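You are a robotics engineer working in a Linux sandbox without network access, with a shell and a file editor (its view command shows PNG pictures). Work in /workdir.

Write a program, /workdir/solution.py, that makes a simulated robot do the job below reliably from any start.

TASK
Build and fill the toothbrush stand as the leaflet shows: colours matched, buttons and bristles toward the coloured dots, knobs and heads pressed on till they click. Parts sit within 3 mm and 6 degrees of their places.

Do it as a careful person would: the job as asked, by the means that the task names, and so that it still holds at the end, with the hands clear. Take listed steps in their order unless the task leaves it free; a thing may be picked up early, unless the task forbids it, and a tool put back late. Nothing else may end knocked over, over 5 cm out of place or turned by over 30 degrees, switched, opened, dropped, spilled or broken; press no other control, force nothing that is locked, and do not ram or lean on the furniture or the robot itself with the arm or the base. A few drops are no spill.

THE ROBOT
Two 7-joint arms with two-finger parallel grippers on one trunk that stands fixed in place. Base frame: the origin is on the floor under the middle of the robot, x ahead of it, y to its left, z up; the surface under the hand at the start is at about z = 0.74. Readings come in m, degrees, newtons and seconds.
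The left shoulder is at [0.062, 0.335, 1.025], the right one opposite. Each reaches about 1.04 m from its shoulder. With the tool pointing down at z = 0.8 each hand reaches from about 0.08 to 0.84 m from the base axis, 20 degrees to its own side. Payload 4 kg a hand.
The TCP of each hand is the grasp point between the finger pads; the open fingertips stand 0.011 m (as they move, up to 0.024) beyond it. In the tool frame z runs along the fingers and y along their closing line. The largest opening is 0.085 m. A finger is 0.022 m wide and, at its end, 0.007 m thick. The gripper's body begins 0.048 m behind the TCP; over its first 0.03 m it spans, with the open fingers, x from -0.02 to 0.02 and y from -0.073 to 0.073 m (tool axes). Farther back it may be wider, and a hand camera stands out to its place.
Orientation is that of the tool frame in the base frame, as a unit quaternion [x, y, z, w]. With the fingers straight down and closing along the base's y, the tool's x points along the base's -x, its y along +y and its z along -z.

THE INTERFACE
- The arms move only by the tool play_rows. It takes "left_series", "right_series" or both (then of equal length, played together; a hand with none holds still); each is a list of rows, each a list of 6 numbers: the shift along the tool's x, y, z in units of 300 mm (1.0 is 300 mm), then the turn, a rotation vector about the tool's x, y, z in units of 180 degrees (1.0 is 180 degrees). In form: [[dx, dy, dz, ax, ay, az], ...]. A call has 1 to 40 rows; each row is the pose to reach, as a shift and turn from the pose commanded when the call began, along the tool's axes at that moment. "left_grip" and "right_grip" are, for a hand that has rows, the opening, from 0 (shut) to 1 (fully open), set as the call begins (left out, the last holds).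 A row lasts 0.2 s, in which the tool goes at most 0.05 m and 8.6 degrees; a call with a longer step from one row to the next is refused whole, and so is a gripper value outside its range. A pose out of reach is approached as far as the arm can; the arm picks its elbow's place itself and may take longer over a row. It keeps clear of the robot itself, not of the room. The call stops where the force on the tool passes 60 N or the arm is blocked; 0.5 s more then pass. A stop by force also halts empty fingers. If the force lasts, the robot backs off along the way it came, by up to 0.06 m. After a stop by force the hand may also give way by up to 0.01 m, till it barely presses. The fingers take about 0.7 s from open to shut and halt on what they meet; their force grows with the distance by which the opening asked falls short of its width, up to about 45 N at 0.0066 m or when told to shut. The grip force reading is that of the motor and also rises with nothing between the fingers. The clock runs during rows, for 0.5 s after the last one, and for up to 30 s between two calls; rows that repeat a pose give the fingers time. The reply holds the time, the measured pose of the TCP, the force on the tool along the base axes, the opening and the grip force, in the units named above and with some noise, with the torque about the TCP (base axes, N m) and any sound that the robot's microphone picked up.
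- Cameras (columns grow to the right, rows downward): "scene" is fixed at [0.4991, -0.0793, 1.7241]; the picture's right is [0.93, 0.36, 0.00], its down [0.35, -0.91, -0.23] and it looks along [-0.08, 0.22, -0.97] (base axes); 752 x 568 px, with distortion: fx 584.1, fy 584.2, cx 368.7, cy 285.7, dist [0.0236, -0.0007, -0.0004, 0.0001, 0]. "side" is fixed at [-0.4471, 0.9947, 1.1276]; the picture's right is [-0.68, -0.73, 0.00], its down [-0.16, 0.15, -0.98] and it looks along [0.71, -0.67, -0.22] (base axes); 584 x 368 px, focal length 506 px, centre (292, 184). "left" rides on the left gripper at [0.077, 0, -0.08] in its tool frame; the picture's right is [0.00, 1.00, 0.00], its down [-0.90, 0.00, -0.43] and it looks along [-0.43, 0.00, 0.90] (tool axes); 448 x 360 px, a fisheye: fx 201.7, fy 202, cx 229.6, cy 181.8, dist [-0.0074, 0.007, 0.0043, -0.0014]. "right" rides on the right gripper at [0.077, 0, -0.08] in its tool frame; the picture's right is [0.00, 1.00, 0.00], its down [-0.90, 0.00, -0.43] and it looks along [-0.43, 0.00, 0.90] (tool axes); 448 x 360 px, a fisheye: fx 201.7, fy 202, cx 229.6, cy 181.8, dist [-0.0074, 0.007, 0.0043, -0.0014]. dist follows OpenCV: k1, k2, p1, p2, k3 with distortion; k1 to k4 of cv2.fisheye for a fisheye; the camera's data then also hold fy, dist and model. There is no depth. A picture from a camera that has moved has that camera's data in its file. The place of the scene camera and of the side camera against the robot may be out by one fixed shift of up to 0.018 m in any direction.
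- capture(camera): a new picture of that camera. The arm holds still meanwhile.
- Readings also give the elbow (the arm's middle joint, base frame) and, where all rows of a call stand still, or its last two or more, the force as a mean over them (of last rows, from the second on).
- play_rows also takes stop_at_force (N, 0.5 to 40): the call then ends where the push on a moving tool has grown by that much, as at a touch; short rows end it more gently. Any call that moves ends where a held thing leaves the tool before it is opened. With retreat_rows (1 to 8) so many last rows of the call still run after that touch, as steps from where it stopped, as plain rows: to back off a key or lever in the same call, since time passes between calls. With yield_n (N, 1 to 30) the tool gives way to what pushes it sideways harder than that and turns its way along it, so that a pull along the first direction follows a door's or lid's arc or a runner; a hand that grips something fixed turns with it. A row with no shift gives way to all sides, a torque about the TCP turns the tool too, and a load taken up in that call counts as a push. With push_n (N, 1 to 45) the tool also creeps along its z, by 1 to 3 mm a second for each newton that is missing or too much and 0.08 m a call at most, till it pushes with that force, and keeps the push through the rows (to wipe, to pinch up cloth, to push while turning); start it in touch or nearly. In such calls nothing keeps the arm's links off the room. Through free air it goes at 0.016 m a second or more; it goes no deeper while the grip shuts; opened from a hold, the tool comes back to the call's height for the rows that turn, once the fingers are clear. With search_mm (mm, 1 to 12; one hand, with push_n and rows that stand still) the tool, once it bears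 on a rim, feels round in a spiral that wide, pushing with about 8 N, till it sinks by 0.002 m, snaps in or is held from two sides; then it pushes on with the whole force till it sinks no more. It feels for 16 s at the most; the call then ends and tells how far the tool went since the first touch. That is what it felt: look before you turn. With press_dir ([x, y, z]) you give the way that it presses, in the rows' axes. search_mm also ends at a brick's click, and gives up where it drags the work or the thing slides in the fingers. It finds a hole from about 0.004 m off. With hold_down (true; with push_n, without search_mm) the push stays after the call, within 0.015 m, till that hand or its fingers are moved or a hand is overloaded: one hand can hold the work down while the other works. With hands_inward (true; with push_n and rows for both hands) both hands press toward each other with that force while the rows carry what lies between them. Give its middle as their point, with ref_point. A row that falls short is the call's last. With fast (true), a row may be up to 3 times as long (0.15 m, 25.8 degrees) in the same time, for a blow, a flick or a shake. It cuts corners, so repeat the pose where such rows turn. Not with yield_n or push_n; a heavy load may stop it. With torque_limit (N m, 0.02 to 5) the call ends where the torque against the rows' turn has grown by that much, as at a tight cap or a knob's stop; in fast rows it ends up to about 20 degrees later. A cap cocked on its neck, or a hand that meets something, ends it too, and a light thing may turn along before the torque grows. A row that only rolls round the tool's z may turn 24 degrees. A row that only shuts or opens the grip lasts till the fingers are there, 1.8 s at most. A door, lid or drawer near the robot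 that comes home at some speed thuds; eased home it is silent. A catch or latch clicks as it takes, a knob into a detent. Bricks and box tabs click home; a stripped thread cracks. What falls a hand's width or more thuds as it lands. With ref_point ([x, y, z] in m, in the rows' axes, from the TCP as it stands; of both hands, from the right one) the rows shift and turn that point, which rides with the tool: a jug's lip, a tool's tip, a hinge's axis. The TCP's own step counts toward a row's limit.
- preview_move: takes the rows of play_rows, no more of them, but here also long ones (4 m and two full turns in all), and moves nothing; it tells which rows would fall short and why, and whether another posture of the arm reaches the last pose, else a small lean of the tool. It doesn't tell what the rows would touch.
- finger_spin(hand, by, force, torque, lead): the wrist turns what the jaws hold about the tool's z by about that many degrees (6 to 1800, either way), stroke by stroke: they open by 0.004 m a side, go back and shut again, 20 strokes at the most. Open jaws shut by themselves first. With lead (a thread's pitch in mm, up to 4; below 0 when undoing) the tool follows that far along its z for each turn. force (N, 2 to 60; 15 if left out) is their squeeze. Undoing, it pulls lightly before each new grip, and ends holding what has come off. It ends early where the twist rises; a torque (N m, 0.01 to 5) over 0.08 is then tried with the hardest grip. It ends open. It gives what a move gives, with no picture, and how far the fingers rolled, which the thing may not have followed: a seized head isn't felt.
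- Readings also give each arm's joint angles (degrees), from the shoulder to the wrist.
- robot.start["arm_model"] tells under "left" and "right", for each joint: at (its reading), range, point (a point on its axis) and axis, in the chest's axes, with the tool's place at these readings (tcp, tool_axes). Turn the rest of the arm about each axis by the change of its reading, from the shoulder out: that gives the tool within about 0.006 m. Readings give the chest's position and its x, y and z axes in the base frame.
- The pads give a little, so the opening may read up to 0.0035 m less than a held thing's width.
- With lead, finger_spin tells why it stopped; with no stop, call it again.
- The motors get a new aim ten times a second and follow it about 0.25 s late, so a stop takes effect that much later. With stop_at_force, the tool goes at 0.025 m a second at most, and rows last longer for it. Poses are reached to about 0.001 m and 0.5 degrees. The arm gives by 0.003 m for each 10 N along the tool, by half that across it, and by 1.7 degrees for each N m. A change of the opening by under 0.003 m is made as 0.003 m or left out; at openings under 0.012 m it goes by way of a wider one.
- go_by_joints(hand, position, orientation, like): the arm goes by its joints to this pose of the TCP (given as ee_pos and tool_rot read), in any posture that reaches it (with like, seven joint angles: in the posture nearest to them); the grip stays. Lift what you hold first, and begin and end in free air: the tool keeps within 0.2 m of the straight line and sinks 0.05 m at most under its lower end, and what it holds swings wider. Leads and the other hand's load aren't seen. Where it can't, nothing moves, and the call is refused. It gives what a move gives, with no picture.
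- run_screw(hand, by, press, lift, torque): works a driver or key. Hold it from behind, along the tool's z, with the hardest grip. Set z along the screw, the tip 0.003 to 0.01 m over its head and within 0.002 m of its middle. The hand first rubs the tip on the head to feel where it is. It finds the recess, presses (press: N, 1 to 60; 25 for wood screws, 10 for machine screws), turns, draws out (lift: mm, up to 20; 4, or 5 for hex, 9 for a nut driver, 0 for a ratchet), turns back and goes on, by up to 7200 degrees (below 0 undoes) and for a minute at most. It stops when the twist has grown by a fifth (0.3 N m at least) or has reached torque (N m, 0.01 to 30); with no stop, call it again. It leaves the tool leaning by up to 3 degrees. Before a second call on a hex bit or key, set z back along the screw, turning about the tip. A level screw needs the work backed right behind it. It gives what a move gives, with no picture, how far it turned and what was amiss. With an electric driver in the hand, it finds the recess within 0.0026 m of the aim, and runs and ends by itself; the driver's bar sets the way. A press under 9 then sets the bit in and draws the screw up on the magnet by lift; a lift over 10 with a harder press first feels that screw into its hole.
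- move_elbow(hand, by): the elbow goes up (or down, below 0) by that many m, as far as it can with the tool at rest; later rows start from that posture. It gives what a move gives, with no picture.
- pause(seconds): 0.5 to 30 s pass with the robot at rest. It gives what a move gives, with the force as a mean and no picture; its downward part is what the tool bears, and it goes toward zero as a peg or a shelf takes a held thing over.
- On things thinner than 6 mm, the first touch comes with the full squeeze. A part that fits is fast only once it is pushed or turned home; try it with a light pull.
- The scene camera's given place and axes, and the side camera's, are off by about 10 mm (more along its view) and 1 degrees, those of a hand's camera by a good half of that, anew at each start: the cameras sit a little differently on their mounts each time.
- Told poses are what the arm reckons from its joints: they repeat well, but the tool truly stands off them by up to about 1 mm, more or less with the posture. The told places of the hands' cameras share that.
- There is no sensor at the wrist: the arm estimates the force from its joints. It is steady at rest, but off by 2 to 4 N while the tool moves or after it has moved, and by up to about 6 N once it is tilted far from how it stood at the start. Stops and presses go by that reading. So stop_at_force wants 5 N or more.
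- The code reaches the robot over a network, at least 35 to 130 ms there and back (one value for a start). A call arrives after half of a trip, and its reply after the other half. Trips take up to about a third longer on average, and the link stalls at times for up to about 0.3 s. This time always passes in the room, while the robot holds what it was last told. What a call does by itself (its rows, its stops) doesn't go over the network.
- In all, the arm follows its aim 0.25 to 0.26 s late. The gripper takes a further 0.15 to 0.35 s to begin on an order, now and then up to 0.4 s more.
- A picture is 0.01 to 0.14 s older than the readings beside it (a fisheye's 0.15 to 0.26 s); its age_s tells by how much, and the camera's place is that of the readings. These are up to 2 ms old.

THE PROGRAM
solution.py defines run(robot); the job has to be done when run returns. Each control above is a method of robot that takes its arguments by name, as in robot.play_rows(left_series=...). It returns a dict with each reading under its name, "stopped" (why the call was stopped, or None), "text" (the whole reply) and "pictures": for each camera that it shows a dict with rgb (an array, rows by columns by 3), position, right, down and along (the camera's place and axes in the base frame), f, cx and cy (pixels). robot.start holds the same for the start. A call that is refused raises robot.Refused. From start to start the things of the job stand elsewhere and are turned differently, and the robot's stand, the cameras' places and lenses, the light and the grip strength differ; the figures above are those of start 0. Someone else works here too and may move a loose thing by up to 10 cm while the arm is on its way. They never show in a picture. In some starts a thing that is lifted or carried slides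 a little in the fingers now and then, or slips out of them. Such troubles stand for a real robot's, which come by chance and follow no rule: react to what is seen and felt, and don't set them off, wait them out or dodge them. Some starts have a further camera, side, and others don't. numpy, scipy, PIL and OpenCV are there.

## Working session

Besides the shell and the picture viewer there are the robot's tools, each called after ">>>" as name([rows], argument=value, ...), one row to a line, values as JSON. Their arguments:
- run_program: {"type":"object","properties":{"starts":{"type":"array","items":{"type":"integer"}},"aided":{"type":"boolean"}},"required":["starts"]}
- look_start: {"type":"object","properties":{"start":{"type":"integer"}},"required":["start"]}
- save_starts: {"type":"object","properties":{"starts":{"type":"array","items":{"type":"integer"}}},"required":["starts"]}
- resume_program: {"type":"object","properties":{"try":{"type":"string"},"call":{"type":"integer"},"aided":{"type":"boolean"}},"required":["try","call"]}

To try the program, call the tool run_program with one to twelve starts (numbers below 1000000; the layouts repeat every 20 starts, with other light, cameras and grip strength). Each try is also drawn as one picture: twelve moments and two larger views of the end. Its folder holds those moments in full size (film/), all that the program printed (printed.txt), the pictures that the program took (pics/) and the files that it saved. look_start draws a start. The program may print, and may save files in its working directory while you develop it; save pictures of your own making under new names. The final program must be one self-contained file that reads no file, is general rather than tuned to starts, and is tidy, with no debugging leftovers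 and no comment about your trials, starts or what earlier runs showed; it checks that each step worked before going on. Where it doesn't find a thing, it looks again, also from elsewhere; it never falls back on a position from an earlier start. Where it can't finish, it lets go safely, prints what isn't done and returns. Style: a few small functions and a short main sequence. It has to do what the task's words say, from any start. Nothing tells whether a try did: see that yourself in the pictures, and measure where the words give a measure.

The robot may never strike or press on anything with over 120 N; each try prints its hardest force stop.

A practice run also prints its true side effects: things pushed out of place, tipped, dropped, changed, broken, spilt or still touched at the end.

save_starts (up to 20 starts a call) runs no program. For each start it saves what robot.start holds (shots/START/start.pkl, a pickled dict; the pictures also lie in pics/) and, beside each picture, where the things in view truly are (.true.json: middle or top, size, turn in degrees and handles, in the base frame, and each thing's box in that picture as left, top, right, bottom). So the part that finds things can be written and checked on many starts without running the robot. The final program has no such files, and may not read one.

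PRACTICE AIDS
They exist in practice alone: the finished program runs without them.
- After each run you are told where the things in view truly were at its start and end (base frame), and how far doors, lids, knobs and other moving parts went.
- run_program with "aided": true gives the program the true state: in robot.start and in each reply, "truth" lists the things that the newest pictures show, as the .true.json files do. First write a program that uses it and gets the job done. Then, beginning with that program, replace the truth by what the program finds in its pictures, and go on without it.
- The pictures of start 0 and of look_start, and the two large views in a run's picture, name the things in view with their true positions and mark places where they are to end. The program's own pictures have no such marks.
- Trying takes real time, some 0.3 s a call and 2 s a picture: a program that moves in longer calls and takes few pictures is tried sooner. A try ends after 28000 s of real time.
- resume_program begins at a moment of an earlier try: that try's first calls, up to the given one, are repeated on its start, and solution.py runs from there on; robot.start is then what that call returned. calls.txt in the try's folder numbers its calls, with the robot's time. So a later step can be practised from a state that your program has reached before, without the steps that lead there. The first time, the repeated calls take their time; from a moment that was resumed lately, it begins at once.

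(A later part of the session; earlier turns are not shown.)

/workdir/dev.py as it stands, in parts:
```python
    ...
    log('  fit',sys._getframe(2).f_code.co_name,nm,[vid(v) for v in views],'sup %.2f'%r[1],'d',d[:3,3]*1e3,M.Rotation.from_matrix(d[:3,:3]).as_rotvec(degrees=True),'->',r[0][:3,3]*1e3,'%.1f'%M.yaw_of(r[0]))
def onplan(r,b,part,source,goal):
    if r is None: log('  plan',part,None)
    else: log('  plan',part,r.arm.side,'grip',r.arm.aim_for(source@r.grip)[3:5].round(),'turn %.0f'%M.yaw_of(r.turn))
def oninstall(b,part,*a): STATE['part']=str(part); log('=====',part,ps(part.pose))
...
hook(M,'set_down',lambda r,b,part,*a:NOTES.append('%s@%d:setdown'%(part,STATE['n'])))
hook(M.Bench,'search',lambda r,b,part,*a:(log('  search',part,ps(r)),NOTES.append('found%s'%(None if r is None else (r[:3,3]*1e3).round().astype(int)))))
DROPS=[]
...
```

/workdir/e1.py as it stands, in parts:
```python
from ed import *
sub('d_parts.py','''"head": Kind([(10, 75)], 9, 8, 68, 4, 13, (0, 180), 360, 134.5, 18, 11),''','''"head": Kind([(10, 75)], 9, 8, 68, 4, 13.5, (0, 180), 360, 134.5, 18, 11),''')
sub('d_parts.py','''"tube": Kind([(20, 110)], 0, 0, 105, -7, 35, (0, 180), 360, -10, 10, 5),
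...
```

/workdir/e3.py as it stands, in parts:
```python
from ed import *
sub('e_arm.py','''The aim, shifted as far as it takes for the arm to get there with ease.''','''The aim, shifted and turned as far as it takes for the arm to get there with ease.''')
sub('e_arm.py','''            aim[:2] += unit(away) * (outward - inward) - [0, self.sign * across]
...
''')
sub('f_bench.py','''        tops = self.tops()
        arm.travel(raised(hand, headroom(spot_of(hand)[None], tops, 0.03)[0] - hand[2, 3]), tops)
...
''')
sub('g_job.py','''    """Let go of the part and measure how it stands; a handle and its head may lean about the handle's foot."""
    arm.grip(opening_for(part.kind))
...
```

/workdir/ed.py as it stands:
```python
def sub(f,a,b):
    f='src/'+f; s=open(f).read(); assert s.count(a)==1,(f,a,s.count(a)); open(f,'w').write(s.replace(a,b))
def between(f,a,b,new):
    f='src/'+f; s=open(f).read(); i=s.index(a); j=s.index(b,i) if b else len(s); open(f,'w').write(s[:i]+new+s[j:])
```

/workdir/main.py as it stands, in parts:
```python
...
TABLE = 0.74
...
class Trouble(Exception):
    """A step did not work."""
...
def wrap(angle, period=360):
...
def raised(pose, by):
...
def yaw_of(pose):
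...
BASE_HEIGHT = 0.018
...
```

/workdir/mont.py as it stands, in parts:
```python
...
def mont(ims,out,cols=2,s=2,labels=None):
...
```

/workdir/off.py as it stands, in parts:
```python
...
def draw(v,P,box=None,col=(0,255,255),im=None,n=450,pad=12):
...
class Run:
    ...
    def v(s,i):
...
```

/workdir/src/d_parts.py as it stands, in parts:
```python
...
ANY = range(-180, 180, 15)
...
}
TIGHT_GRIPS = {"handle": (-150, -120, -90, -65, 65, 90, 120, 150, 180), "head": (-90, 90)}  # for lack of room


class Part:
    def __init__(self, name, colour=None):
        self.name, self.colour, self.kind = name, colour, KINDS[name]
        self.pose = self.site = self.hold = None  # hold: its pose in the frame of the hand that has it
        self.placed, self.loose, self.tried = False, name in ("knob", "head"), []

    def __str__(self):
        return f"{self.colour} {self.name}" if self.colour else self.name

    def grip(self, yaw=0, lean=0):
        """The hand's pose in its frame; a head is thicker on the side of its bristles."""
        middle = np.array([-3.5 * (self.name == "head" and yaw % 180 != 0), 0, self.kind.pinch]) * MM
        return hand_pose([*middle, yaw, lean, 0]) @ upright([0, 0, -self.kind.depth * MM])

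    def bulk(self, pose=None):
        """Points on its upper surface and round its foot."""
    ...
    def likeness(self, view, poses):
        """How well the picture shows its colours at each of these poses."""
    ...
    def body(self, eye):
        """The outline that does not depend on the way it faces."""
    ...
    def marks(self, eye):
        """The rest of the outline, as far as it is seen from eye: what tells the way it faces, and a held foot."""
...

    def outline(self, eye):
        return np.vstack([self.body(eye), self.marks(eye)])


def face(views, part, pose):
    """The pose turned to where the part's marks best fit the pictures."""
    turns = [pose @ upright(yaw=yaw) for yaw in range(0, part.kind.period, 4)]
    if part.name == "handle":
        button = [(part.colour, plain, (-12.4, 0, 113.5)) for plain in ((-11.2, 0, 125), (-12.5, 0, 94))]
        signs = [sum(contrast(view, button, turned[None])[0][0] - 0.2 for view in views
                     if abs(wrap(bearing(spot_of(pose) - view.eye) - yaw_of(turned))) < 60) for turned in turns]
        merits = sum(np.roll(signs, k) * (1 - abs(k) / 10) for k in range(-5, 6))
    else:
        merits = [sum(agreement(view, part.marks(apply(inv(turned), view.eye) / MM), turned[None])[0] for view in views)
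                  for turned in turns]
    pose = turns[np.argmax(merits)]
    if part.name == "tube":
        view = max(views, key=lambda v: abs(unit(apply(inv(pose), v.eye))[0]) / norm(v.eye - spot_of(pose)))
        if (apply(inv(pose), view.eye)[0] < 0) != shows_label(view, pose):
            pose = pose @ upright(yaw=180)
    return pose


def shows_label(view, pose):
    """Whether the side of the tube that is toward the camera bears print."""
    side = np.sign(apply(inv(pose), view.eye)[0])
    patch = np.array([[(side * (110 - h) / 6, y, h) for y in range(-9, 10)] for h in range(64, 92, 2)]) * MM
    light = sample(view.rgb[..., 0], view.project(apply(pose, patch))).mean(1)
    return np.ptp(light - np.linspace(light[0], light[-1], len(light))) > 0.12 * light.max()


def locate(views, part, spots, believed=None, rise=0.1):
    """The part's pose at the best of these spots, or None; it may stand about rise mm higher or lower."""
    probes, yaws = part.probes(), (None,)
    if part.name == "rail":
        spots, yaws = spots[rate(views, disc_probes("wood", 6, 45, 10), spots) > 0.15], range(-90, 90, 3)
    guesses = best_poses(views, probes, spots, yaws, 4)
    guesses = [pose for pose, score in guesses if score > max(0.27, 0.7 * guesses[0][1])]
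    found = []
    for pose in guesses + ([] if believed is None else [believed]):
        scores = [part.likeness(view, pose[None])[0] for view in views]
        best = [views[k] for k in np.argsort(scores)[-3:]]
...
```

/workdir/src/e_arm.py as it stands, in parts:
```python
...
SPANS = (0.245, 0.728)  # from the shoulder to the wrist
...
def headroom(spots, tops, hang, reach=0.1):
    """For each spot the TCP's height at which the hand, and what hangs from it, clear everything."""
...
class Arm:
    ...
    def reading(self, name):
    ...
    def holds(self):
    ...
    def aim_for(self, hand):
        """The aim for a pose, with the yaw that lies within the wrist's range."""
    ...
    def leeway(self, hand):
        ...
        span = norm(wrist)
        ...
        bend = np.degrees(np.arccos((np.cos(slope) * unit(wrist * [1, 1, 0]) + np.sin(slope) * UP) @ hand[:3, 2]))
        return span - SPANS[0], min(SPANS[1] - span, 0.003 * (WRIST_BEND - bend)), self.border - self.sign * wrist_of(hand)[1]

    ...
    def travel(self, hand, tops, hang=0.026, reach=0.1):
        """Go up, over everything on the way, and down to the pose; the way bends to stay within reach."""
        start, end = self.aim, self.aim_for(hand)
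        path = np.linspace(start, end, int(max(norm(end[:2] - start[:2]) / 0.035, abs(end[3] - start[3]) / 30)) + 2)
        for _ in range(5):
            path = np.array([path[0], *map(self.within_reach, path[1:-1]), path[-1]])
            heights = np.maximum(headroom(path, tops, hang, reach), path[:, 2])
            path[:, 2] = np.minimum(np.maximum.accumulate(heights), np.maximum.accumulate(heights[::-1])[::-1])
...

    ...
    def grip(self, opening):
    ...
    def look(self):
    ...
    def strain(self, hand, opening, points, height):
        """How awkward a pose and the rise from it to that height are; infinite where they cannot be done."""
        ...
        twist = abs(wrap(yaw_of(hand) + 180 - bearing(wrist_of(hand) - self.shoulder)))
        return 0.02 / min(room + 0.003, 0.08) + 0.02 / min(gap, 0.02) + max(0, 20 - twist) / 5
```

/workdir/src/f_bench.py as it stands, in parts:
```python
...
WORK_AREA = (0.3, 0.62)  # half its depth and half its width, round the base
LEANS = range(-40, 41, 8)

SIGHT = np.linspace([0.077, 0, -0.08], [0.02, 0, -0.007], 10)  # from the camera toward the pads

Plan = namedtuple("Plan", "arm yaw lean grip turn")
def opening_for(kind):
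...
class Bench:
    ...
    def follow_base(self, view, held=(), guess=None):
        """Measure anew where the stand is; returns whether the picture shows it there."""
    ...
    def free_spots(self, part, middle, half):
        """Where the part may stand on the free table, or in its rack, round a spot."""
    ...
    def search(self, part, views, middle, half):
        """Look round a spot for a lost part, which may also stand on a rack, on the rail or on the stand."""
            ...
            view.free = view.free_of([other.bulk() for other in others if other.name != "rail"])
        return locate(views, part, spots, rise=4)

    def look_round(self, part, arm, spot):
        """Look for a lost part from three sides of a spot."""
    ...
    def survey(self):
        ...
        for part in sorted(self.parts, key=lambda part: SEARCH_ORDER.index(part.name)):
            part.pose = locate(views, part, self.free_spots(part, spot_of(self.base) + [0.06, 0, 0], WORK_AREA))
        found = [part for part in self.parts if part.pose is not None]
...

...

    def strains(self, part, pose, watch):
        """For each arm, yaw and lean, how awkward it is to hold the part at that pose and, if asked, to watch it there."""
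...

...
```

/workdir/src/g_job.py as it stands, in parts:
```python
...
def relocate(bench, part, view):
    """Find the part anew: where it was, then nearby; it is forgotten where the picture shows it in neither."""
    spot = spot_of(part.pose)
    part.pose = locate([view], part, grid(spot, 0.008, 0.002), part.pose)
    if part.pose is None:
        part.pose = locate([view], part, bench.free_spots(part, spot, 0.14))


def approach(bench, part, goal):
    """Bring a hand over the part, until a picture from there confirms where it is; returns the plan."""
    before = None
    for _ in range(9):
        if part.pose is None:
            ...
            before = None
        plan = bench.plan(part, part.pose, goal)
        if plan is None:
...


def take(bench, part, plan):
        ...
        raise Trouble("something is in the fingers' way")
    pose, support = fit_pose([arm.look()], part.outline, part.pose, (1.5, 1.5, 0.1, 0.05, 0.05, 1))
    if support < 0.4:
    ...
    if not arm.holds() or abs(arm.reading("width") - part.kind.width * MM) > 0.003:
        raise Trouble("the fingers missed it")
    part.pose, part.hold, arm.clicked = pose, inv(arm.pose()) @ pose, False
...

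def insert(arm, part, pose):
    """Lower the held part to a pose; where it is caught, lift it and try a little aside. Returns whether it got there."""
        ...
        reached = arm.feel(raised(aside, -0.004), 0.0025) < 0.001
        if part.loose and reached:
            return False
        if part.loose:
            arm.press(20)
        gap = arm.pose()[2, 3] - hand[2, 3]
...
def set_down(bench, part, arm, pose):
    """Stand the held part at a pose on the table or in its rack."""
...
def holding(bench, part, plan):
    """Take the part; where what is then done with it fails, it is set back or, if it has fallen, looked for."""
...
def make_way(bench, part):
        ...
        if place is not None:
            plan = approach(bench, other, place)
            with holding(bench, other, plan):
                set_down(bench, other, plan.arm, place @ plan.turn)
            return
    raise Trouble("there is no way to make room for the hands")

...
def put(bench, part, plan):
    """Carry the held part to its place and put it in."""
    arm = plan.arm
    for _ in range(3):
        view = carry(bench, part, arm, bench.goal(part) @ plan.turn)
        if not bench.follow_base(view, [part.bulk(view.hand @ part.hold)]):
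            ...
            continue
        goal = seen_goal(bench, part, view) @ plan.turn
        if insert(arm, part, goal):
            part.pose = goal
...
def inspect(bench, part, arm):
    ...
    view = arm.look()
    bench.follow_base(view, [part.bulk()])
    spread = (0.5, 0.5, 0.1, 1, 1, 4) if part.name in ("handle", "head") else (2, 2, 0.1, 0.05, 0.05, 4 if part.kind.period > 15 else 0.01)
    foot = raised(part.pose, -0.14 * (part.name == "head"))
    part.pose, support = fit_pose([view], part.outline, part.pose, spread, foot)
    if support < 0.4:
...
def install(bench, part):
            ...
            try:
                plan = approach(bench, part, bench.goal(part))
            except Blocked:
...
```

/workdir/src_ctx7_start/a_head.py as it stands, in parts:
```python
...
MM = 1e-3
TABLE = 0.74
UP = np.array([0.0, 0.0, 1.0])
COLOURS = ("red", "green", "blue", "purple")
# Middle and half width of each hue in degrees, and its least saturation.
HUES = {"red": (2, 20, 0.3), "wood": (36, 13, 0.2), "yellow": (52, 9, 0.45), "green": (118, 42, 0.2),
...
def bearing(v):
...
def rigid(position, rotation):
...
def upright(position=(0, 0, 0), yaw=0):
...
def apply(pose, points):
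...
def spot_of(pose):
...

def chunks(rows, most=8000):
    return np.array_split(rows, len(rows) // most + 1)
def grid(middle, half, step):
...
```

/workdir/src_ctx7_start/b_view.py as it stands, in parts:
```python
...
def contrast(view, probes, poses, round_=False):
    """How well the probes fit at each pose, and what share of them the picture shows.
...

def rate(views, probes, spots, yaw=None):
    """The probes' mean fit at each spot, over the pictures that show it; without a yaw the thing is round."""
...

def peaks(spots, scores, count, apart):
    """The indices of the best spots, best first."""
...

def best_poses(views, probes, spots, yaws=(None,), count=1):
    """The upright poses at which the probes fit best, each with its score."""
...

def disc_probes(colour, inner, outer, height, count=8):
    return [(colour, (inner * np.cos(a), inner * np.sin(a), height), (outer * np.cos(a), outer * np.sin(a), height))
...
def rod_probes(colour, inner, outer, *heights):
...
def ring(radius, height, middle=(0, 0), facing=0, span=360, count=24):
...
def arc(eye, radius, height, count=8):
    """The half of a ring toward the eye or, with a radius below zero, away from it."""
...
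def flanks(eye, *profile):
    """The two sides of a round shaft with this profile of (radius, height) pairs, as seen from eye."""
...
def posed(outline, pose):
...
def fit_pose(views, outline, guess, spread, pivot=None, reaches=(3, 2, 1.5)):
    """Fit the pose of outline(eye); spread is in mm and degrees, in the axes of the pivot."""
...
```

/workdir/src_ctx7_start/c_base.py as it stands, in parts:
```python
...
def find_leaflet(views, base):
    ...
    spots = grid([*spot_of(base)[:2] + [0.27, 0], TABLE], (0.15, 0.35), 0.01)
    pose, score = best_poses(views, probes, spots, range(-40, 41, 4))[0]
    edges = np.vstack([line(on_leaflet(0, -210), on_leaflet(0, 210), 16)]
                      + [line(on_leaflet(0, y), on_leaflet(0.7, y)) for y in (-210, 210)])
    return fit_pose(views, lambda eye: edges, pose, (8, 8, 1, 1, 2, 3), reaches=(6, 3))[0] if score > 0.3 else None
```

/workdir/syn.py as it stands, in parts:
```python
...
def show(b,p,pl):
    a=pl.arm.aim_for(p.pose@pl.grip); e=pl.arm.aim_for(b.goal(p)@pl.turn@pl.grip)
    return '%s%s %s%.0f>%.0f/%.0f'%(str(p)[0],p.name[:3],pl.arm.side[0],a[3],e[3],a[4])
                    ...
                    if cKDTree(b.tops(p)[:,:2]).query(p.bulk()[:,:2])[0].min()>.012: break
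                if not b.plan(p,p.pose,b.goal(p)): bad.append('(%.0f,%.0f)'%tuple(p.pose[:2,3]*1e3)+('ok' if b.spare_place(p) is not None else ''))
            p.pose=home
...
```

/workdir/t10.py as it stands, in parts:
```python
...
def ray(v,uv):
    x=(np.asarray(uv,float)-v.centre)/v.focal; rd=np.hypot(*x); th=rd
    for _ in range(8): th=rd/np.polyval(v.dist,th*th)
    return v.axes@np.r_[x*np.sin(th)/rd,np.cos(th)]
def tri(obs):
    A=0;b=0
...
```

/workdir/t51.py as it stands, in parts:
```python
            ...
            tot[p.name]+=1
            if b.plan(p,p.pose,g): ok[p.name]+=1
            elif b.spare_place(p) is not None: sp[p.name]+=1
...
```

```bash
cd /workdir; cat > e4.py <<'E'
from ed import *
between('b_view.py','def rate(','def peaks','''def rate(views, probes, spots, stance=STANDING, round_=True):
    """The probes' mean fit over the pictures that show them, for a thing that has this stance at each spot."""
    if not len(spots):
        return np.zeros(0)
    poses = np.tile(stance, (len(spots), 1, 1))
    poses[:, :3, 3] += spots
    score, seen = np.hstack([np.sum([contrast(view, probes, chunk, round_) for view in views], 0) for chunk in chunks(poses)])
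    return score / (np.maximum(seen, 0.8) + 0.1 * (len(views) - 1))


''')
between('b_view.py','def best_poses(','def disc_probes','''def best_poses(views, probes, spots, stances=(STANDING,), round_=True):
    """Up to four poses at which the probes fit well, the best first."""
    if not len(spots):
        return []
    scores = np.array([rate(views, probes, spots, stance, round_) for stance in stances])
    return [upright(spots[k]) @ stances[scores[:, k].argmax()] for k in peaks(spots, scores.max(0), 4, 0.007)
            if scores[:, k].max() > max(0.27, 0.7 * scores.max())]


''')
sub('a_head.py','UP = np.array([0.0, 0.0, 1.0])\n','UP = np.array([0.0, 0.0, 1.0])\nSTANDING = np.eye(4)\n')
sub('a_head.py','def chunks(','''def tilt_of(pose):
    """0 for a thing that stands, 90 for one that lies and 180 for one that is upside down."""
    return 90 * round(1 - pose[2, 2])


def chunks(''')
sub('c_base.py','''    pose, score = best_poses(views, probes, spots, range(-40, 41, 4))[0]
''','''    poses = best_poses(views, probes, spots, [upright(yaw=yaw) for yaw in range(-40, 41, 4)], False)
''')
sub('c_base.py','''edges, pose, (8, 8, 1, 1, 2, 3), reaches=(6, 3))[0] if score > 0.3 else None''','''edges, poses[0], (8, 8, 1, 1, 2, 3), reaches=(6, 3))[0] if poses else None''')
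sub('d_parts.py','''  # for lack of room
''','''  # for lack of room

# Its cones, as it is seen when it has fallen: a colour (None for its own), and the radius and height at each end.
PROFILES = {
    "cup": [(None, 18.3, 0, 19, 22)],
    "post": [("wood", 12, 12, 12, 82), ("wood", 6, 84, 6, 104)],
    "knob": [("white", 13, 0, 13, 19)],
    "handle": [(None, 12.4, 14, 12.4, 130), ("white", 10.6, 132, 8, 140), ("white", 12.4, 6.5, 12.4, 14)],
    "head": [(None, 6.8, 0, 5.5, 25), (None, 5.5, 25, 3.4, 50), ("white", 6.5, 60, 6.5, 73)],
    "beaker": [("white", 24.9, 0, 27.5, 72)],
    "timer": [("yellow", 14.8, 0, 14.8, 12), ("yellow", 14.8, 68, 14.8, 80)],
    "tube": [("teal", 13.6, 0, 13.6, 19), ("white", 17, 65, 20.3, 110)],
}
''')
sub('d_parts.py','''    def outline(self, eye):
        return np.vstack([self.body(eye), self.marks(eye)])
''','''    def outline(self, eye):
        return np.vstack([self.body(eye), self.marks(eye)])

    def stance(self, tilt, heading=0):
        """Its pose when it rests with that tilt; the middle of its first cone is over the origin."""
        _, radius, low, _, high = PROFILES[self.name][0]
        height = {0: (low + high) / 2, 90: radius, 180: self.kind.steps[-1][1] - (low + high) / 2}[tilt]
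        return rigid(height * MM * UP, Rotation.from_euler("ZY", [heading, tilt], degrees=True)) @ upright(-(low + high) / 2 * MM * UP)

    def fallen_probes(self, tilt):
        probes = []
        for colour, r0, h0, r1, h1 in PROFILES[self.name]:
            colour = colour or self.colour
            if tilt == 180:
                return disc_probes(colour, 0.7 * r0, r0 + 6, 0)
            for radius, height in np.linspace((r0, h0 + 3), (r1, h1 - 3), 2 + (h1 - h0) // 40 * 2 if h1 - h0 > 10 else 1):
                probes += rod_probes(colour, max(radius - 3, radius / 2), radius + 4, height)
            probes += [(colour, (0, 0, h0 + 4), (0, 0, h0 - 4 - r0 / 2)), (colour, (0, 0, h1 - 4), (0, 0, h1 + 4 + r1 / 2))]
        return probes

    def fallen_outline(self, eye):
        rows = []
        for _, r0, h0, r1, h1 in PROFILES[self.name]:
            rows += [flanks(eye, *np.linspace((r0, h0), (r1, h1), 2 + (h1 - h0) // 35))]
        for radius, height, way in (*[(*PROFILES[self.name][0][1:3], -1)], (*max(PROFILES[self.name], key=lambda c: c[4])[3:], 1)):
            rows += [arc(eye, -radius if way * (eye[2] - height) > 0 else radius, height)]
        if eye[2] < -np.hypot(*eye[:2]):
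            rows += [arc(eye, PROFILES[self.name][0][1], 0)] + [ring(6, 0)] * (self.name == "knob")
        return np.vstack(rows)
''')
between('d_parts.py','def locate(',None,'''def standing(views, part, spots, believed=None, rise=0.1):
    """Where the part may stand at these spots, or about rise mm higher or lower, as (merit, pose) pairs."""
    stances = [STANDING]
    if part.name == "rail":
        spots = spots[rate(views, disc_probes("wood", 6, 45, 10), spots) > 0.15]
        stances = [upright(yaw=yaw) for yaw in range(-90, 90, 3)]
    for pose in best_poses(views, part.probes(), spots, stances, part.name != "rail") + ([] if believed is None else [believed]):
        scores = [part.likeness(view, pose[None])[0] for view in views]
        best = [views[k] for k in np.argsort(scores)[-3:]]
        pose, support = fit_pose(best, part.body, pose, (3, 3, rise, 0.05, 0.05, 3 if part.name == "rail" else 0.01))
        for _ in range(2 * (part.name in ("post", "handle", "head", "tube"))):
            pose, support = fit_pose(best, part.outline, face(best, part, pose), (2, 2, rise, 0.05, 0.05, 5))
        if support > 0.55 and max(scores) > 0.1:
            yield support + 0.5 * np.mean(np.sort(scores)[-3:]), pose


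def fallen(views, part, spots):
    """Where the part may lie or stand upside down at these spots, as (merit, pose) pairs."""
    if part.name not in PROFILES:
        return
    colour, radius = PROFILES[part.name][0][:2]
    spots = spots[rate(views, disc_probes(colour or part.colour, 0, radius + 12, radius), spots) > 0.2]
    choices = [(90, range(start, start + 90, 5)) for start in range(0, 360, 90)] + [(180, [0])] * (part.name in ("cup", "knob"))
    for tilt, headings in choices:
        probes = part.fallen_probes(tilt)
        for pose in best_poses(views, probes, spots, [part.stance(tilt, heading) for heading in headings]):
            middle = upright(apply(pose, part.kind.steps[-1][1] / 2 * MM * UP))
            pose, support = fit_pose(views, part.fallen_outline, pose, (3, 3, 1, 1, 1, 4), middle)
            score = rate(views, probes, np.zeros((1, 3)), pose)[0]
            if support > 0.5 and score > 0.35:
                yield support + 0.5 * score - 0.1, pose


def likeliest(*choices):
    return max(itertools.chain(*choices), key=lambda choice: choice[0], default=(0, None))[1]


''')
sub('f_bench.py','return locate(views, part, spots, rise=4)','return likeliest(standing(views, part, spots, rise=4), fallen(views, part, spots))')
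sub('f_bench.py','part.pose = locate(views, part, self.free_spots(part, spot_of(self.base) + [0.06, 0, 0], WORK_AREA))','part.pose = likeliest(standing(views, part, self.free_spots(part, spot_of(self.base) + [0.06, 0, 0], WORK_AREA)))')
between('g_job.py','    spot = spot_of(part.pose)\n','def approach','''    spot = spot_of(part.pose)
    if tilt_of(part.pose):
        part.pose = bench.search(part, [view], spot, 0.14)
        return
    part.pose = likeliest(standing([view], part, grid(spot, 0.008, 0.002), part.pose))
    if part.pose is None:
        part.pose = likeliest(standing([view], part, bench.free_spots(part, spot, 0.14)))


''')
E
python e4.py; cat > t52.py <<'E'
from off import *
import sys
C=(('027_start28',244,(450,-198),'knob',None),('027_start30',374,(669,48),'handle','blue'),('027_start32',499,(621,77),'handle','purple'),('027_start34',820,(355,337),'beaker',None),('026_start27',616,(449,-86),'tube',None),
 ('027_start34',242,(474,-418),'knob',None),('026_start25',122,(593,252),'cup','green'),('026_start25',215,(415,-191),'post',None),('027_start32',206,(489,-170),'post',None),('026_start24',494,(485,-170),'head','green'))
ims=[]
for n,c,p,nm,col in C:
    r=Run(n); L=[l.split() for l in open(f'runs/{n}/log.txt') if ' view ' in l]; ids=[int(l[3]) for l in L if int(l[0])>c][:3]
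    vs=[r.v(i) for i in ids]; part=Part(nm,col); sp=grid([p[0]*MM,p[1]*MM,.76 if c==215 else .74],.07,.004); t=time.time()
    A=sorted([*standing(vs,part,sp,rise=4),*fallen(vs,part,sp)],key=lambda x:-x[0])
    print(n[-2:],part,'%.1fs'%(time.time()-t),[('%.2f'%m,tilt_of(q),(apply(q,part.kind.steps[-1][1]/2*MM*UP)*1e3).round().astype(int).tolist(),round(bearing(q[:3,2])) if tilt_of(q)==90 else 0) for k,(m,q) in enumerate(A) if k==0 or all(tilt_of(q)!=tilt_of(o) or q[:3,2]@o[:3,2]<.9 for _,o in A[:k])][:4])
    if A and tilt_of(A[0][1]): q=A[0][1]; ims+=[draw(v,posed(part.fallen_outline(apply(inv(q),v.eye)/MM),q)[0],n=300) for v in vs]
mont(ims,'v/a.png',cols=6,s=1)
E
python t52.py
```

```text
28 knob 0.3s [('1.28', 0, [451, -198, 756], 0), ('1.27', 180, [451, -198, 748], 0), ('1.06', 90, [450, -198, 755], -13), ('1.06', 90, [448, -198, 755], 167)]Traceback (most recent call last):
  File "/workdir/t52.py", line 9, in <module>
    A=sorted([*standing(vs,part,sp,rise=4),*fallen(vs,part,sp)],key=lambda x:-x[0])
             ^^^^^^^^^^^^^^^^^^^^^^^^^^^^^^^^^^^^^^^^^^^^^^^^^^
  File "/workdir/main.py", line 629, in fallen
    pose, support = fit_pose(views, part.fallen_outline, pose, (3, 3, 1, 1, 1, 4), middle)
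                    ~~~~~~~~^^^^^^^^^^^^^^^^^^^^^^^^^^^^^^^^^^^^^^^^^^^^^^^^^^^^^^^^^^^^^^
  File "/workdir/main.py", line 317, in fit_pose
    lines = {view: outline(apply(inv(guess), view.eye) / MM) for view in views}
                   ~~~~~~~^^^^^^^^^^^^^^^^^^^^^^^^^^^^^^^^^^
  File "/workdir/main.py", line 567, in fallen_outline
    rows += [flanks(eye, *np.linspace((r0, h0), (r1, h1), 2 + (h1 - h0) // 35))]
                          ~~~~~~~~~~~^^^^^^^^^^^^^^^^^^^^^^^^^^^^^^^^^^^^^^^^^
    num = operator.index(num)
TypeError: 'float' object cannot be interpreted as an integer
```

View /workdir/v/a.png

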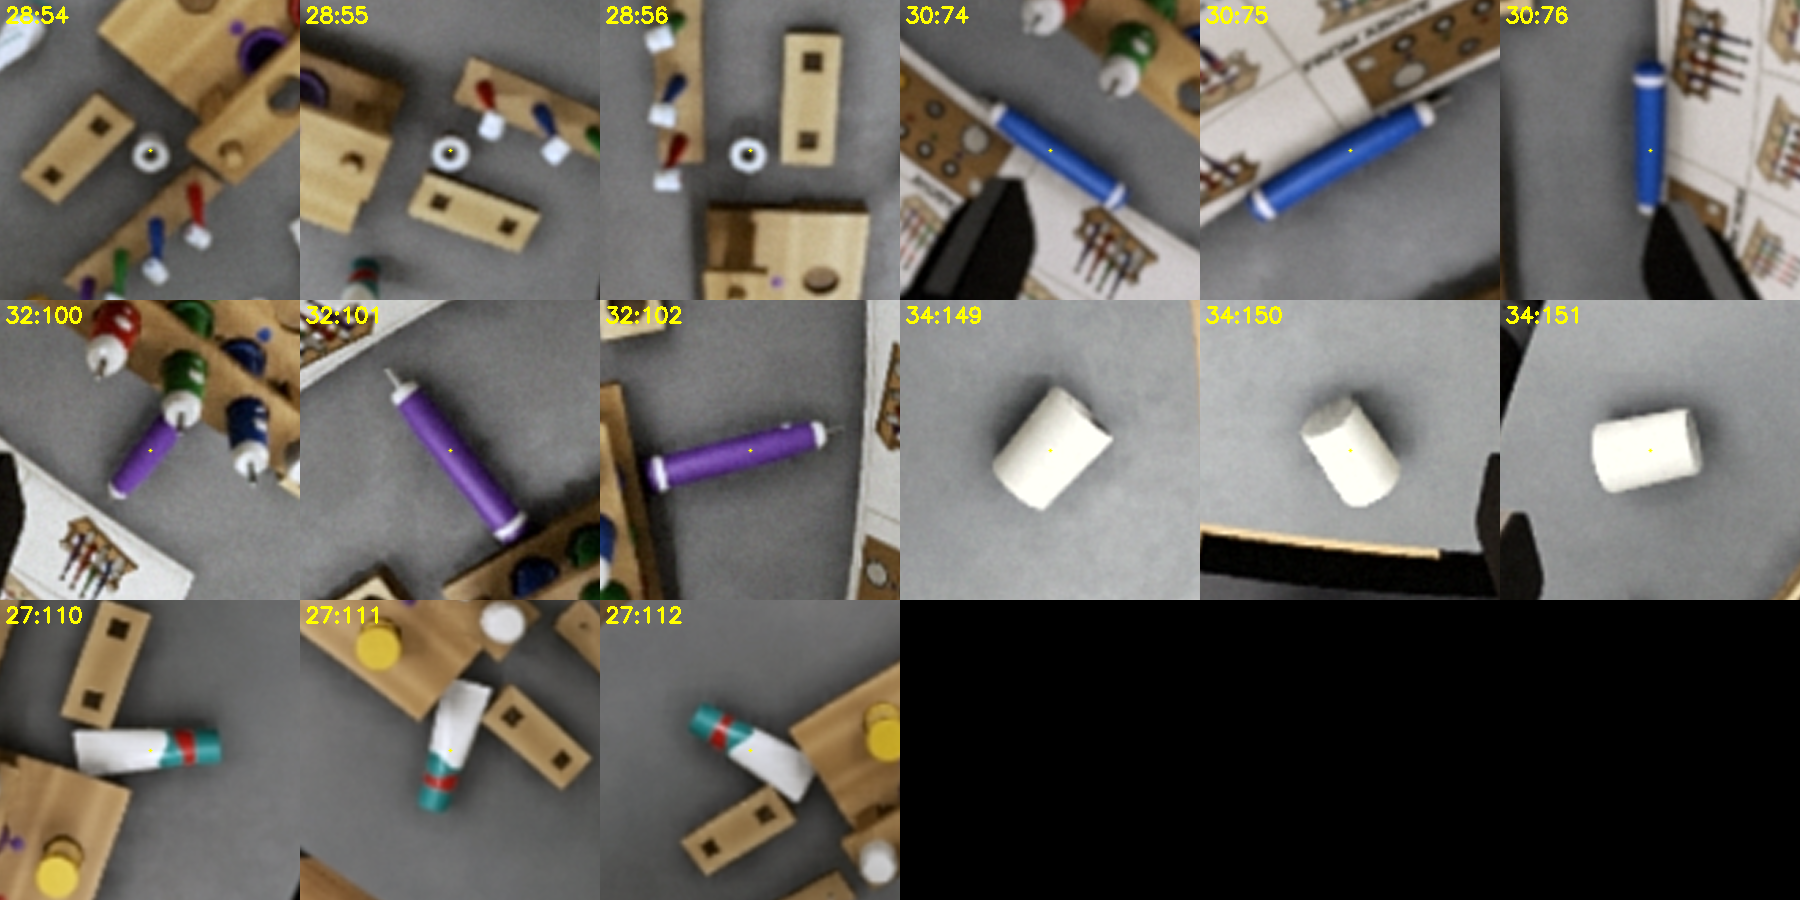

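```bash
cd /workdir; cat > e5.py <<'E'
from ed import *
between('d_parts.py','# Its cones, as it','class Part','''# The cones that it is made of, from the foot up: a colour (None for its own), and the radius and height at each end.
PROFILES = {
    "cup": [(None, 18.3, 0, 19, 22)],
    "post": [("wood", 12, 12, 12, 82), ("wood", 6, 84, 6, 104)],
    "knob": [("white", 13, 0, 13, 19)],
    "handle": [(None, 12.4, 14, 12.4, 130), ("white", 10.6, 132, 8, 140)],
    "head": [(None, 6.8, 0, 5.5, 25), (None, 5.5, 25, 3.4, 50), ("white", 6.5, 60, 6.5, 73)],
    "beaker": [("white", 24.9, 0, 27.5, 72)],
    "timer": [("yellow", 14.8, 0, 14.8, 12), ("yellow", 14.8, 68, 14.8, 80)],
    "tube": [("teal", 13.6, 0, 13.6, 19), ("white", 17, 65, 20.3, 110)],
}


''')
between('d_parts.py','    def stance(','def face(','''    def stance(self, tilt, heading=0):
        """Its pose when it rests with that tilt on a level surface, with the middle of its lowest cone over the origin."""
        _, radius, low, _, high = PROFILES[self.name][0]
        height = {0: (low + high) / 2, 90: radius, 180: self.length - (low + high) / 2}[tilt]
        return rigid(height * MM * UP, Rotation.from_euler("ZY", [heading, tilt], degrees=True)) @ upright(-(low + high) / 2 * MM * UP)

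    def fallen_probes(self, tilt):
        probes = []
        for colour, r0, h0, r1, h1 in PROFILES[self.name]:
            colour = colour or self.colour
            if tilt == 180:
                return disc_probes(colour, 0.7 * r0, r0 + 6, 0) + disc_probes(colour, 9, 0, 0) * (self.name == "knob")
            for radius, height in np.linspace((r0, h0 + 3), (r1, h1 - 3), 2 + (h1 - h0) // 30):
                probes += rod_probes(colour, max(radius - 3, radius / 2), radius + 4, height)
            probes += [(colour, (0, 0, h0 + 4), (0, 0, h0 - 4 - r0 / 2)), (colour, (0, 0, h1 - 4), (0, 0, h1 + 4 + r1 / 2))]
        return probes

    def fallen_outline(self, eye):
        cones = PROFILES[self.name]
        foot, top = cones[0][1:3], cones[-1][3:]
        if eye[2] < -np.hypot(*eye[:2]):
            return np.vstack([ring(*foot), arc(eye, *top)] + [ring(6, 0)] * (self.name == "knob"))
        return np.vstack([arc(eye, *foot), arc(eye, *top)]
                         + [flanks(eye, *np.linspace((r0, h0), (r1, h1), 2 + (h1 - h0) // 30)) for _, r0, h0, r1, h1 in cones])


''')
sub('d_parts.py','''        self.pose = self.site''','''        self.length = self.kind.steps[-1][1]
        self.pose = self.site''')
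sub('d_parts.py','part.kind.steps[-1][1] / 2','part.length / 2')
E
python e5.py; sed -i 's/rise=4/rise=2/' t52.py; python t52.py
```

```text
28 knob 0.4s [('1.28', 0, [451, -198, 756], 0), ('1.27', 180, [451, -198, 748], 0), ('1.12', 90, [451, -197, 755], 76), ('1.08', 90, [451, -199, 755], -103)]
30 blue handle 1.1s [('1.08', 90, [669, 48, 754], -88), ('1.02', 90, [669, 61, 753], 93), ('0.75', 0, [669, 5, 820], 0)]
32 purple handle 0.8s [('0.96', 90, [607, 75, 753], -173), ('0.90', 90, [619, 76, 754], 5)]
34 beaker 0.7s [('1.27', 90, [354, 337, 765], -140), ('0.99', 90, [353, 336, 766], 37)]
27 tube 1.1s [('1.02', 90, [449, -85, 752], 26)]
34 knob 0.5s [('1.32', 0, [474, -418, 749], 0), ('0.92', 90, [476, -418, 749], 10), ('0.91', 90, [474, -418, 749], -171), ('0.88', 90, [475, -418, 750], -38)]
25 green cup 0.6s [('1.44', 0, [593, 252, 751], 0), ('1.19', 180, [593, 250, 751], 0), ('1.03', 90, [594, 253, 757], -172), ('0.87', 90, [596, 255, 756], -82)]
25 post 1.5s [('0.94', 0, [415, -191, 813], 0)]
32 post 1.5s [('1.10', 0, [489, -170, 791], 0)]
24 green head 0.3s [('1.17', 0, [485, -170, 778], 0)]
```

View /workdir/v/a.png

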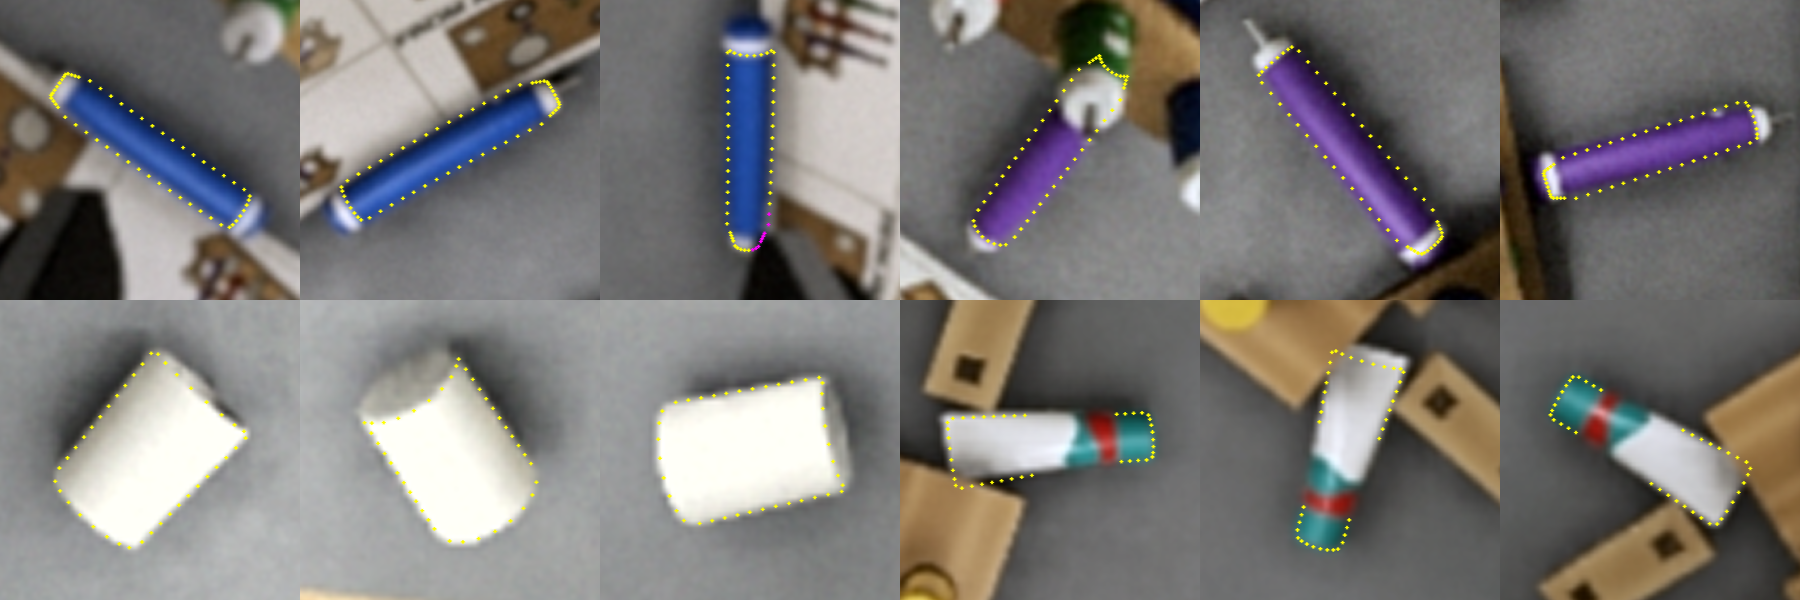

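```bash
cd /workdir; cat > e6.py <<'E'
from ed import *
sub('d_parts.py','''# The cones that it is made of, from the foot up: a colour''','''# The cones that it is made of, the main one first: a colour''')
sub('d_parts.py','''    "handle": [(None, 12.4, 14, 12.4, 130), ("white", 10.6, 132, 8, 140)],
    "head": [(None, 6.8, 0, 5.5, 25), (None, 5.5, 25, 3.4, 50), ("white", 6.5, 60, 6.5, 73)],
''','''    "handle": [(None, 12.7, 14, 11.7, 132), (None, 12.4, 0, 12.4, 7), ("white", 10.6, 132, 8, 140), ("white", 2.2, 145, 2.2, 157)],
    "head": [(None, 7, 0, 3.3, 50), ("white", 6.5, 60, 6.5, 73)],
''')
sub('d_parts.py','with the middle of its lowest cone','with the middle of its main cone')
between('d_parts.py','    def fallen_outline(','def face(','''    def fallen_outline(self, eye):
        rows = []
        for _, r0, h0, r1, h1 in PROFILES[self.name]:
            if eye[2] < -np.hypot(*eye[:2]):
                return np.vstack([ring(r0, h0), arc(eye, r1, h1)] + [ring(6, 0)] * (self.name == "knob"))
            rows += [arc(eye, r0, h0, 5), arc(eye, r1, h1, 5), flanks(eye, *np.linspace((r0, h0), (r1, h1), 2 + (h1 - h0) // 30))]
        return np.vstack(rows)


''')
sub('d_parts.py','0.5 * score - 0.1','0.5 * score')
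E
python e6.py; sed -i 's/rise=2/rise=4/' t52.py; python t52.py
```

```text
28 knob 0.4s [('1.37', 180, [451, -198, 748], 0), ('1.28', 0, [451, -198, 756], 0), ('1.28', 90, [451, -197, 755], 76), ('1.24', 90, [450, -199, 755], -105)]
30 blue handle 1.3s [('1.02', 90, [669, 49, 754], -87), ('0.73', 0, [669, 5, 820], 0)]
32 purple handle 0.9s [('1.04', 90, [619, 77, 753], 4), ('0.80', 90, [599, 75, 752], -174)]
34 beaker 0.7s [('1.40', 90, [354, 337, 765], -139), ('1.09', 90, [353, 336, 765], 44)]
27 tube 1.1s [('1.05', 90, [450, -85, 752], 26)]
34 knob 0.4s [('1.32', 0, [474, -418, 749], 0), ('1.00', 90, [474, -419, 750], -169), ('0.99', 90, [476, -418, 750], 10), ('0.94', 90, [474, -416, 750], 142)]
25 green cup 0.6s [('1.43', 0, [593, 252, 751], 0), ('1.29', 180, [593, 250, 751], 0), ('1.08', 90, [594, 253, 757], -177), ('0.96', 90, [590, 253, 759], -9)]
25 post 1.4s [('0.94', 0, [415, -191, 813], 0)]
32 post 1.5s [('1.08', 0, [489, -170, 791], 0)]
24 green head 0.3s [('1.18', 0, [485, -170, 778], 0)]
```

```bash
cd /workdir; cat > e7.py <<'E'
from ed import *
sub('d_parts.py','''        """The hand's pose in its frame; a head is thicker on the side of its bristles."""
        middle = np.array([-3.5 * (self.name == "head" and yaw % 180 != 0), 0, self.kind.pinch]) * MM
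''','''        """The hand's pose in its frame; leaning past a right angle, it takes the foot. A head is thicker toward its bristles."""
        height = self.kind.pinch if abs(lean) < 90 else self.length - self.kind.pinch
        middle = np.array([-3.5 * (self.name == "head" and yaw % 180 == 90), 0, height]) * MM
''')
sub('d_parts.py','''    def fallen_probes(''','''    def ground(self, pose):
        """The height of what it rests on."""
        return pose[2, 3] - (self.stance(tilt_of(pose))[2, 3] if tilt_of(pose) else 0)

    def hands(self, pose, fallen):
        """By yaw and lean, the poses of a hand that holds it there with its jaws level and its fingertips off the ground."""
        yaws, leans = (ANY, FALLEN_LEANS) if fallen else ((*self.kind.grips, *TIGHT_GRIPS.get(self.name, ())), LEANS)
        hands = {(yaw, lean): pose @ self.grip(yaw, lean) for yaw in yaws for lean in leans}
        return {angles: raised(hand, max(0, self.ground(pose) + 0.002 - apply(hand, FINGERTIPS)[:, 2].min()))
                for angles, hand in hands.items() if hand[2, 2] < -0.66 and abs(hand[2, 1]) < 0.12}

    def fallen_probes(''')
sub('d_parts.py','''  # for lack of room
''','''  # for lack of room
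LEANS, FALLEN_LEANS = range(-40, 41, 8), (-158, -135, -115, -95, -85, -65, -45, 45, 65, 85, 95, 115, 135, 158, 180)
FINGERTIPS = np.array([[-11, 0, 23], [11, 0, 23]]) * MM
''')
sub('f_bench.py','LEANS = range(-40, 41, 8)\n\n','')
between('f_bench.py','    def strains(',None,'''    def strains(self, part, pose, hands, watch):
        """For each arm and each of these hands, how awkward it is to hold the part at that pose and, if asked, to watch it there."""
        tops, ground, middle = self.tops(part), part.ground(pose), apply(pose, part.kind.pinch * MM * UP)
        height = headroom(middle[None], tops, (part.kind.pinch + part.kind.depth) * MM)[0]
        away = norm(tops[:, :2] - middle[:2], axis=1)
        near = tops[(away > 0.008) & (away < 0.17 + np.maximum(tops[:, 2] - middle[2], 0))]
        columns = np.vstack([near - drop * UP for drop in np.arange(0, 0.25, 0.012)])
        columns = columns[columns[:, 2] > max(ground + 0.012 if ground > TABLE + 0.006 else TABLE, middle[2] - 0.04)]
        screen = cKDTree(columns)
        return {(arm, *angles): arm.strain(hand, opening_for(part.kind), columns, height)
                + 2 * (watch and screen.query(apply(hand, SIGHT))[0].min() < 0.012)
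                for arm in self.arms for angles, hand in hands.items()}

    def plan(self, part, source, spare=None):
        """The easiest way for one hand to take the part to its place, or to a spare one; or None. New ways come first."""
        fallen, goal = tilt_of(source) > 0, self.goal(part) if spare is None else spare
        if fallen and spare is None:
            return None
        hands, ends = part.hands(source, fallen), part.hands(goal, fallen)
        picks, puts = self.strains(part, source, hands, True), self.strains(part, goal, ends, False)
        plans = [(cost + puts[arm, end, lean] + abs(lean) / 25 * (not fallen) + 6 * (not fallen and yaw not in part.kind.grips)
                  + abs(wrap(end - yaw)) / 900 + 0.2 * (arm is not self.active)
                  + sum(1 / (1 + abs(wrap(yaw - old.yaw)) / 40 + abs(lean - old.lean) / 12) for old in part.tried if old.arm is arm),
                  Plan(arm, yaw, lean, inv(source) @ hands[yaw, lean], end - yaw))
                 for (arm, yaw, lean), cost in picks.items() for end, same in ends
                 if same == lean and (fallen or (end - yaw) % part.kind.period == 0) and cost + puts[arm, end, lean] < np.inf]
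        return min(plans, key=lambda plan: plan[0], default=(0, None))[1]

    def spare_place(self, part):
        """A free place on the table from which the part gets on, more upright if it has fallen and can be turned; or None."""
        spots = grid([0.44, 0, self.base[2, 3] - BASE_HEIGHT], (0.12, 0.44), 0.04)
        others, tilt = cKDTree(self.tops(part)[:, :2]), tilt_of(part.pose)
        spots = spots[peaks(spots, others.query(spots[:, :2])[0], 8, 0.1)]
        for tilt, spot in itertools.product(sorted({max(tilt - 90, 0), tilt}), spots):
            heading = 180 + 50 * np.sign(spot[1])
            place = upright(spot) @ part.stance(tilt, heading) if tilt else upright(spot)
            onward = upright(spot) @ part.stance(tilt - 90, heading) if tilt else None
            if (others.query(part.bulk(place)[:, :2])[0].min() > 0.035 and norm(spot - spot_of(part.pose)) > 0.03
                    and self.plan(part, part.pose, place) and self.plan(part, place, onward)):
                return place
        return None


''')
sub('e_arm.py','''        return span - SPANS[0], min(''','''        return min(span - SPANS[0], 0.003 * (bend - 10)), min(''')
sub('e_arm.py','''        return 0.02 / min(room + 0.003, 0.08) + 0.02 / min(gap, 0.02) + max(0, 20 - twist) / 5''','''        least = np.interp(hand[2, 2], [-0.85, -0.7], [20, 80])
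        return 0.02 / min(room + 0.003, 0.08) + 0.02 / min(gap, 0.02) + max(0, least - twist) / 5''')
sub('e_arm.py','''        start, end = self.aim, self.aim_for(hand)
''','''        start, end = self.aim, self.aim_for(hand)
        reach += np.interp(max(abs(start[4]), abs(end[4])), [25, 45], [0, 0.07])
''')
sub('g_job.py','def approach(bench, part, goal):','def approach(bench, part, spare=None):')
sub('g_job.py','plan = bench.plan(part, part.pose, goal)','plan = bench.plan(part, part.pose, spare)')
sub('g_job.py','approach(bench, part, bench.goal(part))','approach(bench, part)')
between('g_job.py','    pose, support = fit_pose([arm.look()], part.outline, part.pose, (1.5','        raise Trouble("the fingers missed it")','''    outline, slack = (part.fallen_outline, 0.009) if tilt_of(part.pose) else (part.outline, 0.003)
    pose, support = fit_pose([arm.look()], outline, part.pose, (1.5, 1.5, 0.1, 0.05, 0.05, 1), upright(spot_of(part.pose)))
    if support < 0.4:
        raise Trouble("it is not between the fingers")
    arm.grip(0.03 if part.name == "tube" and abs(plan.lean) < 90 else 0)
    if not arm.holds() or abs(arm.reading("width") - part.kind.width * MM) > slack:
''')
sub('g_job.py','def insert(arm, part, pose):','def insert(arm, part, pose, tight=False):')
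sub('g_job.py','''        if part.loose and reached:
            return False
        if part.loose:
''','''        if tight and reached:
            return False
        if tight:
''')
sub('g_job.py','if insert(arm, part, goal):','if insert(arm, part, goal, part.loose):')
sub('g_job.py','''            plan = approach(bench, other, place)
            with holding(bench, other, plan):
                set_down(bench, other, plan.arm, place @ plan.turn)
            return
''','''            plan, fallen = approach(bench, other, place), tilt_of(other.pose)
            with holding(bench, other, plan):
                set_down(bench, other, plan.arm, place @ upright(yaw=plan.turn))
            if fallen:
                bench.look_round(other, plan.arm, spot_of(place))
            return
''')
sub('g_job.py','bench.goal(part) @ plan.turn)','bench.goal(part) @ turn)')
sub('g_job.py','view) @ plan.turn','view) @ turn')
sub('g_job.py','''    """Carry the held part to its place and put it in."""
    arm = plan.arm
''','''    """Carry the held part to its place and put it in."""
    arm, turn = plan.arm, upright(yaw=plan.turn)
''')
sub('g_job.py','''    for _ in range(5):
        try:
            try:''','''    for _ in range(8):
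        try:
            try:''')
sub('g_job.py','''    bench.follow_base(view, [part.bulk()])
''','''    bench.follow_base(view, [part.bulk()])
    if part.name == "handle" and abs(wrap(yaw_of(face([view], part, part.pose)) - yaw_of(part.pose))) > 10:
        part.pose = face([view], part, part.pose)
''')
E
python e7.py; python - <<'E'
s=open('dev.py').read()
s=s.replace("def onplan(r,b,part,source,goal):","def onplan(r,b,part,source,goal=None):").replace("'turn %.0f'%M.yaw_of(r.turn)","'key',r.yaw,r.lean,'turn %.0f'%r.turn,'tilt',M.tilt_of(source),'>',goal is not None and (M.tilt_of(goal),(goal[:3,3]*1e3).round()))#")
s=s.replace("NOTES.append('found%s'%(None if r is None else (r[:3,3]*1e3).round().astype(int)))","NOTES.append('found%s'%(None if r is None else '%s/%d'%((r[:3,3]*1e3).round().astype(int),M.tilt_of(r))))")
open('dev.py','w').write(s)
s=open('syn.py').read()
s=s.replace("b.plan(p,p.pose,b.goal(p))","b.plan(p,p.pose)").replace("@pl.turn","@upright(yaw=pl.turn)")
open('syn.py','w').write(s)
E
grep -n "def onplan" -A3 dev.py; sed -i 's/b.plan(p,p.pose,g)/b.plan(p,p.pose)/' t51.py; python build.py; time python syn.py 0 0 1 2 3 4 5 6 7 8 9
```

```text
49:def onplan(r,b,part,source,goal=None):
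50-    if r is None: log('  plan',part,None)
51-    else: log('  plan',part,r.arm.side,'grip',r.arm.aim_for(source@r.grip)[3:5].round(),'key',r.yaw,r.lean,'turn %.0f'%r.turn,'tilt',M.tilt_of(source),'>',goal is not None and (M.tilt_of(goal),(goal[:3,3]*1e3).round()))#)
52-def oninstall(b,part,*a): STATE['part']=str(part); log('=====',part,ps(part.pose))
0 base [418.01 149.49] ttim l15>15/-16, ttub r-290>0/-16
1 base [468.01 -50.51] rcup l270>255/-32, kkno r-180>-180/-16, ghan l317>-20/-24, bbea l315>0/-16, ttim r-60>-15/-16, ttub r-319>0/-16
2 base [418.01  49.49] rcup l195>195/-24, gcup l315>255/-24, ttim r-75>-15/-16, ttub r9>0/-16
3 base [418.01  49.49] bbea l150>15/-16, ttim r-75>-15/-16, ttub r-145>0/-16
4 base [418.01  -0.51] rcup l195>195/-16, ghan l317>-20/-24, bbea l285>15/-32, ttim r-165>-15/-16, ttub r-302>0/-16
5 base [418.01 -50.51] kkno r-180>-210/-16, ghan l307>-30/-16, ttim r-120>-15/-16, ttub r-330>0/-16
6 base [418.01  -0.51] ghan l317>-20/-24, ttim r-135>-15/-16, ttub r-315>0/-40
7 base [518.01  99.49] bcup l315>285/-24, ghea r-70>-90/16, bhea l-15>0/-16, ttim l285>0/-16, ttub r-231>0/-16
8 base [418.01  -0.51] rcup l180>195/-24, ghan l317>-20/-24, bbea r0>0/-16, ttim r-90>-15/-16, ttub l-16>0/-16
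9 base [468.01  -0.51] pcup l285>285/-16, kkno r-135>-105/32, ghan l317>-20/-24, ttim r-225>-15/-16, ttub r-19>0/-16
real	1m6.361s
user	0m53.748s
sys	0m11.912s
```

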